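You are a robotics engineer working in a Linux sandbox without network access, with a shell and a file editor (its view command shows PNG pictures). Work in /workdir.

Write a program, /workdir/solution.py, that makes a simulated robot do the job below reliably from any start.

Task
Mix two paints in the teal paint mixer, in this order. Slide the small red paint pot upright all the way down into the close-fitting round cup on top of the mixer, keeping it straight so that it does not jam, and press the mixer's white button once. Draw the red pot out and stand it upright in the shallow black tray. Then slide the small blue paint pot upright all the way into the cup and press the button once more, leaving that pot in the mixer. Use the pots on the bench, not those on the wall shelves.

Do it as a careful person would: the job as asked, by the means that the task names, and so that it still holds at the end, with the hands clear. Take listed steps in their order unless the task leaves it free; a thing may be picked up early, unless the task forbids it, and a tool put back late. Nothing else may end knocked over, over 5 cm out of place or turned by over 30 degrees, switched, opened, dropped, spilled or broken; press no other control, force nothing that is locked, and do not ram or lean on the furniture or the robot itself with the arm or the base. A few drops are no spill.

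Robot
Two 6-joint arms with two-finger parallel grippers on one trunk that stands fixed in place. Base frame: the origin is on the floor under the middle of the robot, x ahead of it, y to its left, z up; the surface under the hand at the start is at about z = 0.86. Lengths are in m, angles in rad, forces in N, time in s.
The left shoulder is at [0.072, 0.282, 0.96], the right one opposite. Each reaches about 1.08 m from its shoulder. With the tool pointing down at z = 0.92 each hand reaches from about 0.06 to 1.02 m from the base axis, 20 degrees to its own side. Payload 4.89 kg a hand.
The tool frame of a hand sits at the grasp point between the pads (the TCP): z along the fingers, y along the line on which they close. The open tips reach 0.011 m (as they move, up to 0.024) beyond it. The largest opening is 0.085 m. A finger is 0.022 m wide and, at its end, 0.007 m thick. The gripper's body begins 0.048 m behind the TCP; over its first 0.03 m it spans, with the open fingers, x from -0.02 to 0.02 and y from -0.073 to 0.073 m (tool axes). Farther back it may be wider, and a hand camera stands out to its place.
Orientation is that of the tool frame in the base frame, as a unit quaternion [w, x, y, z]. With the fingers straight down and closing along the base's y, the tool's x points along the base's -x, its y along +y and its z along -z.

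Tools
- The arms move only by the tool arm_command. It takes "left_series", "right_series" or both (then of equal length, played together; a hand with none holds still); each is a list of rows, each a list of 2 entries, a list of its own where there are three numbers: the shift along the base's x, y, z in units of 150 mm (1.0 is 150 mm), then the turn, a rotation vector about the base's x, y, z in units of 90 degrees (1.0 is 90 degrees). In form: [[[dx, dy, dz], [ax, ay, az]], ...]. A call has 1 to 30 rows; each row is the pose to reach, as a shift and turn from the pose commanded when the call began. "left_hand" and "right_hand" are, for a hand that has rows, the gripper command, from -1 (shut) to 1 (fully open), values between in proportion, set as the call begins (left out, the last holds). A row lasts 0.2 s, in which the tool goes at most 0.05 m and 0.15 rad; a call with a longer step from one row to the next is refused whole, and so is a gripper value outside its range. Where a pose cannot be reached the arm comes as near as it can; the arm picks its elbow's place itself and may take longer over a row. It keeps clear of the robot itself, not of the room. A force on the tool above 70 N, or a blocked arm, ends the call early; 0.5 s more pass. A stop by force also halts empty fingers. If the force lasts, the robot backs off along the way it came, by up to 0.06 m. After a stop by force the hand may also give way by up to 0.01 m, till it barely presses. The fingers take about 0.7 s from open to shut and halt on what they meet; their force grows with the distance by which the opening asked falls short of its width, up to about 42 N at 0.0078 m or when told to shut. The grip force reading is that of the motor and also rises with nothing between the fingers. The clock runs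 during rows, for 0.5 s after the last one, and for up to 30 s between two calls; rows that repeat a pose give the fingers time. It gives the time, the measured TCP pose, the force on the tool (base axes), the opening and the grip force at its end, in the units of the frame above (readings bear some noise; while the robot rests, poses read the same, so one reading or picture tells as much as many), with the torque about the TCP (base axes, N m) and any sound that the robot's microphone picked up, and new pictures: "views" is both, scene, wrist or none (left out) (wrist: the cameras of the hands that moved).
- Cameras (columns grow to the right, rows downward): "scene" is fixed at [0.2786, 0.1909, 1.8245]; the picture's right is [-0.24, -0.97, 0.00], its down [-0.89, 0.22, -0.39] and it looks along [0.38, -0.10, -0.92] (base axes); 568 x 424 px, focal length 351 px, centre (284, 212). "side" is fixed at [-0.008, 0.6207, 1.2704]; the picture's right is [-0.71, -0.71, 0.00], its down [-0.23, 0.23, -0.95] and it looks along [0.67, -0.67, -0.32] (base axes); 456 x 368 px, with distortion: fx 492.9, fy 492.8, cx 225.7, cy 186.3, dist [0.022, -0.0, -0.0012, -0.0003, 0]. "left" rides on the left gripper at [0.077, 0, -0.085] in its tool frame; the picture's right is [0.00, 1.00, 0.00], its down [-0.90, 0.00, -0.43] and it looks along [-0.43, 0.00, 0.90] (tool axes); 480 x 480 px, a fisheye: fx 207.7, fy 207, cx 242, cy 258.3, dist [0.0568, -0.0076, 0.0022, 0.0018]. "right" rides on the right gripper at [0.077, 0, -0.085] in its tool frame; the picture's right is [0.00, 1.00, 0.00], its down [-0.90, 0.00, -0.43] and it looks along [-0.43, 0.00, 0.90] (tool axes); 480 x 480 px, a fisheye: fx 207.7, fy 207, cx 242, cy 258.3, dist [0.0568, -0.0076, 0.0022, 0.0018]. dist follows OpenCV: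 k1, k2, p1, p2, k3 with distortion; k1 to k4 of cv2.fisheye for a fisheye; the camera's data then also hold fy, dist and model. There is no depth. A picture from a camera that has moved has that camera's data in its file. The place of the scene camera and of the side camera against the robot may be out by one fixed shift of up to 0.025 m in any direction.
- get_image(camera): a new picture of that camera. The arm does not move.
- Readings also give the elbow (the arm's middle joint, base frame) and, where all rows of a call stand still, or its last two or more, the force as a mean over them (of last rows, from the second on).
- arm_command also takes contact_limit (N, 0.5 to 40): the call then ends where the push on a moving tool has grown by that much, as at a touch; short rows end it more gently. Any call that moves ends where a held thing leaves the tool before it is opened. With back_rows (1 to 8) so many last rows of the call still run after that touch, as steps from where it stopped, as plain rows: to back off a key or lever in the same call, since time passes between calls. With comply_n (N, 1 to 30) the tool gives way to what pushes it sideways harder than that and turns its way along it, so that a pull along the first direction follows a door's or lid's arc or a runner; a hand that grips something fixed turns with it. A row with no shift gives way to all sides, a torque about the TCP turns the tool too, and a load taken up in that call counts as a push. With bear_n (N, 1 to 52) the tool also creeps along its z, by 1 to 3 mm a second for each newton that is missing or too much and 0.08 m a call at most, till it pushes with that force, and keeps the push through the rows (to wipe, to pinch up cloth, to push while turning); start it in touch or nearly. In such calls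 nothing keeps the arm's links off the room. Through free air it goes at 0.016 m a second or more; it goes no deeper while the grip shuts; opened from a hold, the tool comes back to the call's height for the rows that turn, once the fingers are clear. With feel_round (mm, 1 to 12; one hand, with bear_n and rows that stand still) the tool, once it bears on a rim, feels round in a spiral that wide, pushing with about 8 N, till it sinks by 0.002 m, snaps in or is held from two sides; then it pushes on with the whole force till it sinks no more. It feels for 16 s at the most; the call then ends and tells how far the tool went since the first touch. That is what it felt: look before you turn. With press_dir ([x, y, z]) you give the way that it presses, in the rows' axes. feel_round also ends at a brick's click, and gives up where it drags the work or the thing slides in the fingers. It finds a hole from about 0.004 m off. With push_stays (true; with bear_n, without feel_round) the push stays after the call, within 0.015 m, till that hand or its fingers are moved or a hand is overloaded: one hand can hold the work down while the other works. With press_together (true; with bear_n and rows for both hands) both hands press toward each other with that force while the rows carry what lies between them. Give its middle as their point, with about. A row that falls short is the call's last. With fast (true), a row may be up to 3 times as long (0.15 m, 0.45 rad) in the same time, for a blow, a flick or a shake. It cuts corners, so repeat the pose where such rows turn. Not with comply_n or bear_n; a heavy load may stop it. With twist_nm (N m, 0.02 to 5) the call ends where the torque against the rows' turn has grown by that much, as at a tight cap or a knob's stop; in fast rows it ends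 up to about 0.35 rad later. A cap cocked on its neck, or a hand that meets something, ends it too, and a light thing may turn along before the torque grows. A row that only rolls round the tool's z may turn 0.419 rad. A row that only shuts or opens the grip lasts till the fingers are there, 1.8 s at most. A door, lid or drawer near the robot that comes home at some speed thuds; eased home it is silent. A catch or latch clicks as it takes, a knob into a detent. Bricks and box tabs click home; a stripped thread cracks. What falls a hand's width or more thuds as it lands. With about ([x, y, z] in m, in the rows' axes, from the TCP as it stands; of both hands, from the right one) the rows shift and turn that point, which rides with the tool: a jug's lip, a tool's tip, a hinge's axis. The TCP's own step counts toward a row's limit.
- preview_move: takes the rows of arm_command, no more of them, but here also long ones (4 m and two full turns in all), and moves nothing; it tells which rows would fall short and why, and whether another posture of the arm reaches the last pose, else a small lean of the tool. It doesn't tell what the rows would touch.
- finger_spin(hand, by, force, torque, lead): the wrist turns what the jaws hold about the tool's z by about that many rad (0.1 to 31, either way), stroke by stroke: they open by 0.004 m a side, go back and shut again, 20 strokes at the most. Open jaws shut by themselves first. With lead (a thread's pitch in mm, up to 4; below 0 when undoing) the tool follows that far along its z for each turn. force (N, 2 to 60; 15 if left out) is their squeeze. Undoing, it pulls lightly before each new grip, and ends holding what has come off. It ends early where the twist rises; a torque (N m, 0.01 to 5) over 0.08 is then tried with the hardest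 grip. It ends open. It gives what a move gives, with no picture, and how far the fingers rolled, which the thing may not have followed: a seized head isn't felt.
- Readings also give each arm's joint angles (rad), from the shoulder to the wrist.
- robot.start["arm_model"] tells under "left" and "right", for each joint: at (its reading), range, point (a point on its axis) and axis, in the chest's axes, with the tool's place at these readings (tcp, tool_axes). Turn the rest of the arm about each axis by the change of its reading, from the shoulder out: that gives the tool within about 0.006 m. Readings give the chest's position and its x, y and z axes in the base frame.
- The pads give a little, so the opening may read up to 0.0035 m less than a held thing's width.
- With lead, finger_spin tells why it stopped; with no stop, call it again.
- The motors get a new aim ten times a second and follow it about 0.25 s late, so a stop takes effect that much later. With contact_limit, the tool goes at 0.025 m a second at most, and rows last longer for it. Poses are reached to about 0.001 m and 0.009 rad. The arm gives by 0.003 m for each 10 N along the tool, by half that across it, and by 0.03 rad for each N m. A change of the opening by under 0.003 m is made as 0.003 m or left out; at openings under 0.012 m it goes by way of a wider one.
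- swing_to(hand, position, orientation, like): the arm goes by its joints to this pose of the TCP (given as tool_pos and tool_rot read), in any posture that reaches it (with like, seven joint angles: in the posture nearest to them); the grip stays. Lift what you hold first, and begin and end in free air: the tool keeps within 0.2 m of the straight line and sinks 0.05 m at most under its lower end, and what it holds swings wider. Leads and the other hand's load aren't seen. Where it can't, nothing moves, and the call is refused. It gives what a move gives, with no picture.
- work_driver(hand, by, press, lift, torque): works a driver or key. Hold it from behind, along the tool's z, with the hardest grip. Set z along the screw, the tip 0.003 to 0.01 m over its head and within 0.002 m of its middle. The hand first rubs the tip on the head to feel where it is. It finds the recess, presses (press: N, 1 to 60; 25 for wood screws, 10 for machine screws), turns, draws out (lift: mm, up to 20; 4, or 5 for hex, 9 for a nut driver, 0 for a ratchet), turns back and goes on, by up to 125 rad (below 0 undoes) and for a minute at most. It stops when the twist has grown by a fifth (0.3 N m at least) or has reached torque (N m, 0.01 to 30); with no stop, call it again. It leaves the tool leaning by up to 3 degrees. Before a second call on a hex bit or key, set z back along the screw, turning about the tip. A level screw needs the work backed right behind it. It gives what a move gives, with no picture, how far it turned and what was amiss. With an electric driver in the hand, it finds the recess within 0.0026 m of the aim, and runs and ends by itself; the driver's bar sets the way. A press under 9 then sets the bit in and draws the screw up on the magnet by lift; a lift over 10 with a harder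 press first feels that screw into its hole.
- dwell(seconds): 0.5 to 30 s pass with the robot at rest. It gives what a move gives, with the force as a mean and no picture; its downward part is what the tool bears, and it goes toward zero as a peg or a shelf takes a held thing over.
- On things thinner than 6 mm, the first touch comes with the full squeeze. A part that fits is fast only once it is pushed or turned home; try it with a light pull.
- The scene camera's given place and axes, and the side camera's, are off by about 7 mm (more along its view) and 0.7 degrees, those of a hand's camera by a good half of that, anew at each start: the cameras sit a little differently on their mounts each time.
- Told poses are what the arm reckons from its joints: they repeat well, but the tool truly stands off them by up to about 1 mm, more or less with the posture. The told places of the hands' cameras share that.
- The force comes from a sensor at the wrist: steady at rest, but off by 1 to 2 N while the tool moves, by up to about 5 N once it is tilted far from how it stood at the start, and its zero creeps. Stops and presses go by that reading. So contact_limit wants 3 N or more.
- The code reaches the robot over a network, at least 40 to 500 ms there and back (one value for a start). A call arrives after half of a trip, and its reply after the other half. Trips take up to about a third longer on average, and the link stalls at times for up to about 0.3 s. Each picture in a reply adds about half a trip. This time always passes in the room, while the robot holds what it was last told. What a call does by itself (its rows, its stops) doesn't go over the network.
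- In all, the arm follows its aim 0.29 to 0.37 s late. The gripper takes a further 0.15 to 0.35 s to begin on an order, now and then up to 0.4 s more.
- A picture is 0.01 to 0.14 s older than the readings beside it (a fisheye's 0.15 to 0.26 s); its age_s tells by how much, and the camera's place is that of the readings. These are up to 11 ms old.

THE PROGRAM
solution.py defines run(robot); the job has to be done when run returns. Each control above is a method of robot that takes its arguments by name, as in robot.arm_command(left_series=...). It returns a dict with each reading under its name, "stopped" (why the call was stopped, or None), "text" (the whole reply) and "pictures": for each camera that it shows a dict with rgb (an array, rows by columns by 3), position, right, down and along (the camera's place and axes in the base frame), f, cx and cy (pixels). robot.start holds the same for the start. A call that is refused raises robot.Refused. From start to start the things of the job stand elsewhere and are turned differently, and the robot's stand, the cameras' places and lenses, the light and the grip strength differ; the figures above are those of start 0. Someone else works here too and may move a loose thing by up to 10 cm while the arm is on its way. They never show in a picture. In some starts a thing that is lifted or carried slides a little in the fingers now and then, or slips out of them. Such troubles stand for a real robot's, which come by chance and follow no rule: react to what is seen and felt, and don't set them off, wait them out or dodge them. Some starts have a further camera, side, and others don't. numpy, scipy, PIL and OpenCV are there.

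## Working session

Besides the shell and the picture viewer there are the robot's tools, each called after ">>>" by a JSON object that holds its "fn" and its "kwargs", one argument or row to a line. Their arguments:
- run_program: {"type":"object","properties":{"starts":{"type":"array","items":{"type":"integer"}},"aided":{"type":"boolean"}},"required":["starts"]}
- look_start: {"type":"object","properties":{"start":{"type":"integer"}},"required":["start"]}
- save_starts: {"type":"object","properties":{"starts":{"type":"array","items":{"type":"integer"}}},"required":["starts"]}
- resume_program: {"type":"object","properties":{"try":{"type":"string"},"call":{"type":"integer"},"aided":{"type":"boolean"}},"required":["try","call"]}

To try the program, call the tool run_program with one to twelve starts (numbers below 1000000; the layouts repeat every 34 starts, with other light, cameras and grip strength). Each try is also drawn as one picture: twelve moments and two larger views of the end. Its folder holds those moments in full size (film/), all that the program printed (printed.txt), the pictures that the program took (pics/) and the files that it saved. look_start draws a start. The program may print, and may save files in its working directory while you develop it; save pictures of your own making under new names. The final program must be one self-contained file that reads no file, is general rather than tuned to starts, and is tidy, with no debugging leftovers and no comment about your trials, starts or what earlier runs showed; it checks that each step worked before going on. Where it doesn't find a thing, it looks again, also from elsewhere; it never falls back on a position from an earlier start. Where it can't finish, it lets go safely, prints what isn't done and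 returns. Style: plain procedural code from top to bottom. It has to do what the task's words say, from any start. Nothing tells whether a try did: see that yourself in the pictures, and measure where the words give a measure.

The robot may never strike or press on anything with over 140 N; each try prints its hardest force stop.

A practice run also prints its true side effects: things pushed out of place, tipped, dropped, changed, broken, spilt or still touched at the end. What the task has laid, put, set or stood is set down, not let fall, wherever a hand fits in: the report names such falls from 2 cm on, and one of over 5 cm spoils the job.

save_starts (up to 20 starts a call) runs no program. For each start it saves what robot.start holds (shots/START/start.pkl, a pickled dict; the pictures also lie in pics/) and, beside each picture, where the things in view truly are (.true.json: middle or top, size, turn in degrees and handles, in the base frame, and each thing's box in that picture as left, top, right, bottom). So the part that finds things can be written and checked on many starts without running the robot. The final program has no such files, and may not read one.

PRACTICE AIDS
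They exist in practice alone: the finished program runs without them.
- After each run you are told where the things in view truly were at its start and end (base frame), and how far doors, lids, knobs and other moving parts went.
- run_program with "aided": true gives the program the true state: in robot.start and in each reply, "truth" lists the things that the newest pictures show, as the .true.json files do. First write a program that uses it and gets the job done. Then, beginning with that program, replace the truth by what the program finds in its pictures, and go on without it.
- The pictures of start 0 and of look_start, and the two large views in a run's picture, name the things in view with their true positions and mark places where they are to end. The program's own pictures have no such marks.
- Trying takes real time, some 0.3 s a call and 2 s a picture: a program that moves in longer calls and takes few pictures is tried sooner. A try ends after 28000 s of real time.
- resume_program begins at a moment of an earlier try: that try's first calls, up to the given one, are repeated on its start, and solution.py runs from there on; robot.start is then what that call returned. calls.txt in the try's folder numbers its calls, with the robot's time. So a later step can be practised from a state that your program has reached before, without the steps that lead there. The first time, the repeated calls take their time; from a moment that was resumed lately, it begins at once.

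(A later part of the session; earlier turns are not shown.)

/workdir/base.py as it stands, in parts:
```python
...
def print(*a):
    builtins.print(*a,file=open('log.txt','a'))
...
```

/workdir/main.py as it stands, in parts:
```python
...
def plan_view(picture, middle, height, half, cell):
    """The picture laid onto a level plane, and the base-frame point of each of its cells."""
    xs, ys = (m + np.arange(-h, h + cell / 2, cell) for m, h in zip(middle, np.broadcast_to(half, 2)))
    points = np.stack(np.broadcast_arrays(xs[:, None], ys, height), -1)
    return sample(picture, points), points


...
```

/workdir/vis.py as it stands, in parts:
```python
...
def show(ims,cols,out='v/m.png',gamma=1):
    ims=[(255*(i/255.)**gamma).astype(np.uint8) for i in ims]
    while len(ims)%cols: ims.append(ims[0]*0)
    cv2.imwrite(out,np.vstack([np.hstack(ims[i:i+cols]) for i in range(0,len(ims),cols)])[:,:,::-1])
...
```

>>> {"fn": "run_program", "kwargs": {
  "starts": [0,14],
  "aided": true
}}

```text
start 0: the program ran to its end; ended at 176 s after 125 calls; force stops 0; side effects: none; picture: runs/008_start0/film.png
truly, at the start (base frame, m): bright paint pot middle [0.51, 0.353, 0.883], turned 131.0 degrees; paint mixer cup top [0.935, 0.04, 0.926], turned -90.0 degrees; paint mixer shake button middle [0.865, 0.07, 0.923], slid to -0.0 (shut 0.0, open 0.002); badge tray inside top [0.52, -0.088, 0.863], turned 0.0 degrees; bright paint pot middle [0.478, 0.171, 0.883], turned 13.0 degrees; raw dragon casting middle [0.655, 0.35, 0.913], turned -90.0 degrees; raw robot casting middle [0.655, 0.26, 0.896], turned -90.0 degrees; sponge middle [0.52, 0.43, 0.876]; badge press lever middle [0.798, -0.15, 1.191], turned to -0.0 degrees (shut 0.0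, open 35.0); curing box start button middle [0.77, 0.33, 0.903], slid to -0.0 (shut 0.0, open 0.002); water jug middle [0.595, 0.57, 0.932], turned -90.0 degrees; badge tray middle [0.52, -0.088, 0.87], turned 0.0 degrees; badge blank middle [0.635, -0.148, 0.862], turned -90.0 degrees; badge press ram middle [0.82, -0.15, 1.043], slid to -0.0 (shut 0.0, open 0.087); curing box hood middle [0.914, 0.26, 0.985], turned to -0.0 degrees (shut 0.0, open 85.0); ultrasonic bath start button middle [0.842, 0.535, 0.963], slid to -0.0 (shut 0.0, open 0.002)
truly, at the end (base frame, m): bright paint pot middle [0.522, -0.087, 0.887], turned 151.0 degrees; paint mixer cup top [0.935, 0.04, 0.926], turned 14.0 degrees; paint mixer shake button middle [0.865, 0.07, 0.923], slid to -0.0 (shut 0.0, open 0.002); badge tray inside top [0.52, -0.088, 0.863], turned 0.0 degrees; bright paint pot middle [0.935, 0.039, 0.949], turned 65.0 degrees; raw robot casting middle [0.655, 0.26, 0.896], turned -90.0 degrees; raw dragon casting middle [0.655, 0.35, 0.913], turned -90.0 degrees; sponge middle [0.52, 0.43, 0.876]; bright paint pot middle [0.735, 0.072, 0.883], turned 0.0 degrees; curing box start button middle [0.77, 0.33, 0.903], slid to -0.0 (shut 0.0, open 0.002); badge tray middle [0.52, -0.088, 0.87], turned 0.0 degrees; badge blank middle [0.635, -0.068, 0.862], turned -90.0 degrees; water jug middle [0.595, 0.57, 0.932], turned -90.0 degrees; night bus bagged disc middle [0.556, -0.499, 0.876], turned -86.0 degrees; disc mailer middle [0.525, -0.67, 0.868], turned -90.0 degrees; slow tide bagged disc middle [0.555, -0.5, 0.865], turned -90.0 degrees
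truly, parts that move: paint mixer shake button slides from 0 (shut) to 2 (open) mm: -0 at the start, -0 to 2.5 on the way, -0 at the end; badge press lever turns from 0 (shut) to 35 (open) degrees: -0 at the start, -0 to -0 on the way, -0 at the end; curing box start button slides from 0 (shut) to 2 (open) mm: -0 at the start, -0 to -0 on the way, -0 at the end; badge press ram slides from 0 (shut) to 87 (open) mm: -0 at the start, -0 to -0 on the way, -0 at the end; curing box hood turns from 0 (shut) to 85 (open) degrees: -0 at the start, -0 to -0 on the way, -0 at the end; ultrasonic bath start button slides from 0 (shut) to 2 (open) mm: -0 at the start, -0 to -0 on the way, -0 at the end; ultrasonic bath time knob turns from 0 (shut) to 60 (open) degrees: 0 at the start, 0 to 0 on the way, 0 at the end; paint mixer spinning cup turns from 0 (shut) to 360 (open) degrees: 0 at the start, -0.2 to 938.6 on the way, 616.1 at the end

start 14: the program ran to its end; ended at 179 s after 129 calls; force stops 0; side effects: none; picture: runs/008_start14/film.png
truly, at the start (base frame, m): bright paint pot middle [0.591, 0.112, 0.883], turned -124.0 degrees; paint mixer cup top [0.985, -0.06, 0.926], turned -90.0 degrees; paint mixer shake button middle [0.915, -0.03, 0.923], slid to -0.0 (shut 0.0, open 0.002); badge tray inside top [0.622, -0.23, 0.863], turned 0.0 degrees; bright paint pot middle [0.593, 0.024, 0.883], turned 124.0 degrees; badge press lever middle [0.848, -0.25, 1.191], turned to -0.0 degrees (shut 0.0, open 35.0); badge tray middle [0.622, -0.23, 0.87], turned 0.0 degrees; badge press ram middle [0.87, -0.25, 1.043], slid to -0.0 (shut 0.0, open 0.087); badge blank middle [0.737, -0.29, 0.862], turned -90.0 degrees; badge blank middle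 [0.737, -0.21, 0.862], turned -90.0 degrees
truly, at the end (base frame, m): bright paint pot middle [0.624, -0.229, 0.887], turned -165.0 degrees; paint mixer cup top [0.985, -0.06, 0.926], turned 180.0 degrees; paint mixer shake button middle [0.915, -0.03, 0.923], slid to -0.0 (shut 0.0, open 0.002); badge tray inside top [0.622, -0.23, 0.863], turned 0.0 degrees; bright paint pot middle [0.985, -0.06, 0.949], turned 68.0 degrees; sponge middle [0.57, 0.33, 0.876]; raw dragon casting middle [0.705, 0.25, 0.913], turned -90.0 degrees; raw robot casting middle [0.705, 0.16, 0.896], turned -90.0 degrees; water jug middle [0.645, 0.47, 0.932], turned -90.0 degrees; curing box start button middle [0.82, 0.23, 0.903], slid to -0.0 (shut 0.0, open 0.002)
truly, parts that move: paint mixer shake button slides from 0 (shut) to 2 (open) mm: -0 at the start, -0 to 2.5 on the way, -0 at the end; badge press lever turns from 0 (shut) to 35 (open) degrees: -0 at the start, -0 to -0 on the way, -0 at the end; badge press ram slides from 0 (shut) to 87 (open) mm: -0 at the start, -0 to -0 on the way, -0 at the end; curing box start button slides from 0 (shut) to 2 (open) mm: -0 at the start, -0 to -0 on the way, -0 at the end; curing box hood turns from 0 (shut) to 85 (open) degrees: -0 at the start, -0 to -0 on the way, -0 at the end; sleeve sealer dwell knob turns from 0 (shut) to 60 (open) degrees: 0 at the start, 0 to 0 on the way, 0 at the end; paint mixer spinning cup turns from 0 (shut) to 360 (open) degrees: 0 at the start, -496.9 to 1530.5 on the way, 1530.5 at the end; ultrasonic bath start button slides from 0 (shut) to 2 (open) mm: -0 at the start, -0 to -0 on the way, -0 at the end
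```

```bash
cd /workdir && cat runs/008_start0/printed.txt; cut -c1-150 runs/008_start0/log.txt | head -150
```

```text
 #1 arm_c t 3.8 [0.5599, 0.328, 1.2028] F [0.2, 0.6, -0.3] gap 0.0851 
 #2 swing t 7.3 [0.4201, -0.0001, 1.1298] F [0.9, 1.5, -0.4] gap 0.0851 
 #3 arm_c t 9.5 [0.4201, -0.0001, 1.1298] F [1.2, 1.5, -0.2] gap 0.0851 
 #4 pic 0 left
 #5 arm_c t 11.8 [0.5596, 0.0299, 1.0802] F [0.9, 1.9, 0.2] gap 0.0851 
 #6 pic 1 left
 #7 arm_c t 13.7 [0.5398, 0.1199, 1.0803] F [1.4, 0.9, -0.1] gap 0.0851 
 #8 pic 2 left
 #9 arm_c t 15.6 [0.4806, 0.2002, 1.1092] F [0.8, 1.6, -0.4] gap 0.0851 
 #10 pic 3 left
 -> camera_shift = [-0.002  -0.0052 -0.0014]
 #11 arm_c t 18.4 [0.4199, 0.0002, 1.1304] F [1.1, 1.2, -0.3] gap 0.0851 
 #12 pic 4 left
 -> tray_guesses = [array([ 0.523, -0.087,  0.878])]
 locate_tray [ 0.523 -0.087  0.878]
  #13 arm_c t 21.4 [0.4229, -0.0874, 1.0197] F [1.0, 1.1, 0.3] gap 0.0851 
  #14 pic 5 left
  -> tray_guesses [ 0.523 -0.087  0.878] 0.240 = [array([ 0.523, -0.087,  0.878])]
 -> locate_tray = [ 0.523 -0.087  0.864]
 locate_mixer
  #15 arm_c t 23.9 [0.4203, 0.0003, 1.1304] F [1.0, 1.6, -0.6] gap 0.0851 
  #16 pic 6 left
  -> cup_guesses = [array([0.934, 0.04 , 0.926])]
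  #17 arm_c t 27.2 [0.7339, 0.0404, 1.026] F [0.9, 1.6, 0.4] gap 0.0851 
  #18 pic 7 left
  -> cup_guesses [0.934 0.04  0.926] 0.100 = [array([0.938, 0.04 , 0.926])]
  -> find_button [0.938 0.04  0.926] = [0.866 0.071 0.926]
  #19 arm_c t 29.8 [0.9305, 0.0401, 1.0005] F [0.4, 1.7, -0.6] gap 0.0851 
  #20 pic 8 left
  -> cup_guesses [0.938 0.04  0.926] 0.070 = [array([0.936, 0.04 , 0.926])]
  -> find_cup [0.938 0.04  0.926] = [0.9362 0.0397 0.926 ]
  #21 arm_c t 32.3 [0.7343, 0.04, 1.0267] F [1.3, 1.9, 0.0] gap 0.0851 
 load_mixer red
  pick_from_bench red
   #22 arm_c t 35.3 [0.4199, 0.0002, 1.1295] F [1.2, 1.4, -0.6] gap 0.0851 
   #23 pic 9 left
   #24 arm_c t 38.9 [0.4565, 0.3283, 1.0201] F [1.2, 1.8, -0.2] gap 0.0493 
   #25 pic 10 left ([0.51, 0.353, 0.883], 0)
   -> find_lid red [0.511 0.353 0.906] = [0.5106 0.3536 0.9094]
   grasp red [0.5106 0.3536 0.906 ] 24.623
    #26 arm_c t 40.9 [0.5043, 0.3506, 0.9442] F [0.8, 2.1, -0.3] gap 0.0493 
    #27 pic 11 left ([0.51, 0.353, 0.883], 0) ([0.478, 0.171, 0.883], 0)
    -> find_lid red [0.5106 0.3536 0.906 ] = [0.511  0.3538 0.906 ]
    #28 arm_c t 43.8 [0.5047, 0.3505, 0.9041] F [0.8, 2.0, -0.1] gap 0.0493 
    #29 pic 12 left ([0.51, 0.353, 0.883], 0) ([0.478, 0.171, 0.883], 0)
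    -> find_lid red [0.511  0.3538 0.906 ] = [0.5111 0.3536 0.9055]
    #30 arm_c t 46.9 [0.5047, 0.3505, 0.9043] F [1.0, 2.2, 0.0] gap 0.0317 
    #31 arm_c t 48.9 [0.5043, 0.3503, 1.0199] F [1.3, 1.6, -0.9] gap 0.0317 
   -> grasp = [0.5111 0.3536 0.906 ]
  #32 arm_c t 52.4 [0.7365, 0.0392, 1.0259] F [0.7, 1.7, -0.9] gap 0.0317 
  #33 arm_c t 54.6 [0.9293, 0.0405, 1.0094] F [1.0, 2.0, -0.8] gap 0.0317 
  lower red [0.9362 0.0397 0.926 ] -4.000
   held_lid red
    #34 pic 13 left ([0.935, 0.04, 0.988], 0)
    -> find_lid red [0.9293 0.0405 1.0094] = [0.9367 0.04   1.0103]
   -> held_lid = [ 0.0074 -0.0005  0.0009]
   #35 arm_c t 56.1 [0.9292, 0.0403, 1.0015] F [1.2, 2.4, -0.5] gap 0.0317 
   held_lid red
    #36 pic 14 left ([0.935, 0.04, 0.98], 0)
    -> find_lid red [0.9292 0.0403 1.0015] = [0.9367 0.0399 1.0019]
   -> held_lid = [ 0.0075 -0.0004  0.0004]
   #37 arm_c t 59.8 [0.9288, 0.0402, 0.9705] F [1.2, 2.4, 1.3] gap 0.0317 stopped in row 14 (left hand): the force on the tool changed by as much as w
   held_lid red
    #38 pic 15 left ([0.935, 0.04, 0.95], 0)
    -> find_lid red [0.9288 0.0402 0.9705] = [0.9359 0.0396 0.9715]
   -> held_lid = [ 0.0071 -0.0006  0.001 ]
  -> lower = True
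  #39 arm_c t 62.7 [0.9285, 0.0402, 0.9705] F [1.2, 2.4, -0.5] gap 0.0493 
  #40 arm_c t 64.1 [0.9287, 0.0403, 1.0199] F [1.3, 1.9, -0.3] gap 0.0493 
  lid_in_cup red
   #41 arm_c t 65.3 [0.9294, 0.0402, 1.0104] F [1.2, 1.7, 0.3] gap 0.0493 
   #42 pic 16 left ([0.935, 0.039, 0.949], 0)
   -> find_lid red [0.9362 0.0397 0.972 ] = [0.9361 0.0393 0.9727]
  -> lid_in_cup = [0.9361 0.0393 0.972 ]
 mix
  #43 arm_c t 67.2 [0.86, 0.0714, 1.0116] F [1.6, 1.5, -0.3] gap 0.0 
  #44 arm_c t 68.7 [0.8594, 0.0716, 0.9554] F [0.8, 1.5, 0.6] gap 0.0 
  #45 arm_c t 69.9 [0.8594, 0.0715, 0.9536] F [0.7, 1.9, 0.4] gap 0.0 
  #46 arm_c t 71.1 [0.8594, 0.0713, 0.9515] F [1.3, 1.5, 0.2] gap 0.0 
  #47 arm_c t 72.3 [0.8593, 0.0713, 0.9503] F [1.5, 1.6, 2.2] gap 0.0 
  #48 arm_c t 73.5 [0.8594, 0.0716, 0.9489] F [1.7, 2.1, 3.8] gap 0.0 heard: click 
  #49 arm_c t 74.8 [0.8593, 0.0716, 0.9488] F [1.3, 2.4, 5.6] gap 0.0 
  #50 pic 17 left ([0.935, 0.04, 0.949], 0)
  #51 dwell t 76.7 [0.8593, 0.0716, 0.9488] F [1.3, 2.3, 5.6] gap 0.0 
  #52 pic 18 left ([0.935, 0.04, 0.949], 0)
  #53 dwell t 78.6 [0.8593, 0.0716, 0.9488] F [1.3, 2.1, 5.6] gap 0.0 
  #54 pic 19 left ([0.935, 0.04, 0.949], 0)
  #55 dwell t 80.5 [0.8593, 0.0716, 0.9488] F [1.1, 2.3, 5.5] gap 0.0 
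  #56 pic 20 left ([0.936, 0.04, 0.949], 0)
  #57 dwell t 82.4 [0.8593, 0.0716, 0.9488] F [1.5, 2.0, 5.4] gap 0.0 
  #58 pic 21 left ([0.935, 0.04, 0.949], 0)
  #59 arm_c t 84.3 [0.8595, 0.0715, 1.0169] F [1.6, 1.7, -0.5] gap 0.0 
  #60 dwell t 87.0 [0.8595, 0.0715, 1.0169] F [1.6, 1.6, -0.9] gap 0.0 
 unload_mixer red [ 0.523 -0.087  0.864]
  lid_in_cup red
   #61 arm_c t 88.6 [0.9293, 0.0401, 1.0095] F [1.1, 1.9, -0.3] gap 0.0495 
   #62 pic 22 left ([0.935, 0.039, 0.949], 0)
   -> find_lid red [0.9362 0.0397 0.972 ] = [0.9364 0.0396 0.9727]
  -> lid_in_cup = [0.9364 0.0396 0.972 ]
  grasp red [0.9364 0.0396 0.972 ] -4.000
   #63 arm_c t 90.1 [0.9293, 0.0402, 1.0099] F [0.9, 2.2, -0.4] gap 0.0495 
   #64 pic 23 left ([0.935, 0.039, 0.949], 0)
   -> find_lid red [0.9364 0.0396 0.972 ] = [0.9366 0.0396 0.9725]
   #65 arm_c t 93.0 [0.9294, 0.0403, 0.9707] F [1.3, 2.2, -0.1] gap 0.0495 
   #66 pic 24 left ([0.935, 0.039, 0.949], 0)
   -> find_lid red [0.9366 0.0396 0.972 ] = [0.9364 0.0395 0.9718]
   #67 arm_c t 96.2 [0.9293, 0.0403, 0.9711] F [1.6, 1.7, 2.3] gap 0.0328 
   #68 arm_c t 97.6 [0.9299, 0.0403, 1.0191] F [1.4, 1.5, -1.1] gap 0.0328 
  -> grasp = [0.9364 0.0395 0.972 ]
  #69 arm_c t 99.8 [0.7358, 0.0398, 1.026] F [1.4, 1.9, -0.9] gap 0.0328 
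  locate_tray [ 0.523 -0.087  0.864]
   #70 arm_c t 102.8 [0.4231, -0.0875, 1.0198] F [1.2, 2.0, -0.3] gap 0.0328 
   #71 pic 25 left ([0.429, -0.087, 0.998], 0)
   -> tray_guesses [ 0.523 -0.087  0.864] 0.240 = [array([ 0.523, -0.087,  0.878]), array([ 0.481, -0.087,  0.878])]
  -> locate_tray = [ 0.523 -0.087  0.864]
  #72 arm_c t 105.1 [0.5164, -0.0868, 0.9543] F [0.6, 2.2, -0.9] gap 0.0328 
  #73 pic 26 left ([0.522, -0.087, 0.932], 0)
  -> tray_guesses [ 0.523 -0.087  0.864] 0.120 = [array([ 0.523, -0.087,  0.878])]
  lower red [ 0.523 -0.087  0.864] 0.000
   held_lid red
    #74 pic 27 left ([0.522, -0.087, 0.932], 0)
    -> find_lid red [ 0.5164 -0.0868  0.9543] = [ 0.5235 -0.0867  0.9546]
   -> held_lid = [0.0071 0.0001 0.0003]
   #75 arm_c t 107.0 [0.5158, -0.0871, 0.9394] F [1.3, 2.4, -0.3] gap 0.0328 
   held_lid red
    #76 pic 28 left ([0.522, -0.087, 0.918], 0)
    -> find_lid red [ 0.5158 -0.0871  0.9394] = [ 0.5228 -0.0872  0.9395]
   -> held_lid = [ 0.007  -0.0001  0.0001]
   #77 arm_c t 110.7 [0.5162, -0.0873, 0.9088] F [1.2, 2.0, 0.4] gap 0.0328 stopped in row 14 (left hand): the force on the tool changed by as much as
   held_lid red
    #78 pic 29 left ([0.522, -0.087, 0.887], 0)
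    -> find_lid red [ 0.5162 -0.0873  0.9088] = [ 0.5233 -0.0875  0.9093]
   -> held_lid = [ 0.0071 -0.0002  0.0005]
  -> lower = True
  #79 arm_c t 113.6 [0.5162, -0.0873, 0.9088] F [0.7, 1.9, -0.2] gap 0.0488 
  #80 arm_c t 115.6 [0.5162, -0.0874, 1.0199] F [1.2, 2.3, -0.2] gap 0.0488 
  locate_tray [ 0.523 -0.087  0.864]
   #81 arm_c t 117.2 [0.423, -0.0872, 1.0199] F [1.6, 2.0, 0.0] gap 0.0488 
   #82 pic 30 left ([0.522, -0.087, 0.887], 0)
   -> tray_guesses [ 0.523 -0.087  0.864] 0.240 = [array([ 0.523, -0.087,  0.878])]
  -> locate_tray = [ 0.523 -0.087  0.864]
  #83 pic 31 left ([0.522, -0.087, 0.887], 0)
  -> find_lid red [ 0.523 -0.087  0.91 ] = [ 0.5217 -0.0873  0.9146]
 load_mixer blue
  pick_from_bench blue
   #84 arm_c t 120.0 [0.4198, 0.0004, 1.1304] F [1.1, 1.6, -0.4] gap 0.0488 
   #85 pic 32 left
   #86 arm_c t 122.9 [0.4192, 0.1673, 1.0199] F [1.3, 1.9, -0.7] gap 0.0488 
   #87 pic 33 left ([0.478, 0.171, 0.883], 0)
   -> find_lid blue [0.479 0.169 0.906] = [0.4789 0.1709 0.9088]
```

```bash
cd /workdir && cat > rep.py <<'E'
import sys,glob,re,pickle,numpy as np,cv2
import main as M
from vis import show
ims=[]
for r in sorted(glob.glob('runs/'+sys.argv[1]+'*'),key=lambda r:int(r.split('start')[1])):
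    L=open(r+'/log.txt').read().split('\n'); txt='\n'.join(L)
    n=lambda k:len(re.findall(r'^\s*'+k,txt,re.M))
    offs=[np.round(np.array(l.split('[')[1].split(']')[0].split(),float)*1000).astype(int) for l in L if '-> held_lid = [' in l]
    stops=[l.strip()[:150] for l in L if 'stopped' in l and 'changed by' not in l or 'thud' in l]
    cl=[i for i,l in enumerate(L) if 'click' in l]
    print(r[5:],'pick',n('pick_from'),'grasp',n('grasp'),'lower',re.findall(r'-> lower = (\w)',txt),'none',len(re.findall('= None',txt)),'offz',[int(o[2]) for o in offs[::3]],'click F',[L[i].split('F [')[1].split(']')[0].split()[-1] for i in cl],'dwell',n(r'#\d+ dwell'),open(r+'/printed.txt').read().strip()[-300:],*stops)
    P=pickle.load(open(r+'/pics.pkl','rb'))
    btn=re.findall(r'find_button .* = \[(.*)\]',txt)
    if not btn: continue
    btn=np.array(btn[-1].split(),float); sh=np.array(re.findall(r'camera_shift = \[(.*)\]',txt)[0].split(),float)
    last=[i for i,p in enumerate(P) if p['gap']<0.002 and (i+1==len(P) or P[i+1]['gap']>0.002) and np.linalg.norm(p['pos']-btn)<0.05]
    for i in (last+[None,None])[:2]:
        if i is None: ims.append(np.zeros((101,121,3),np.uint8)); continue
        p=dict(P[i],image=P[i]['rgb']); im=M.plan_view(p,btn+[.02,-.02,0],0.921,(0.05,0.06),0.001)[0][::-1,::-1].copy()
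        cv2.putText(im,r.split('start')[1],(2,14),0,0.5,(255,255,0),1); ims.append(im)
show(ims,min(8,len(ims)),gamma=.7)
E
python rep.py 008
```

```text
008_start0 pick 2 grasp 3 lower ['T', 'T', 'T'] none 0 offz [1, 0, 0] click F ['3.8', '3.8'] dwell 10 
008_start14 pick 2 grasp 3 lower ['T', 'T', 'T'] none 0 offz [1, 0, 1] click F ['4.4', '3.6'] dwell 12 
```

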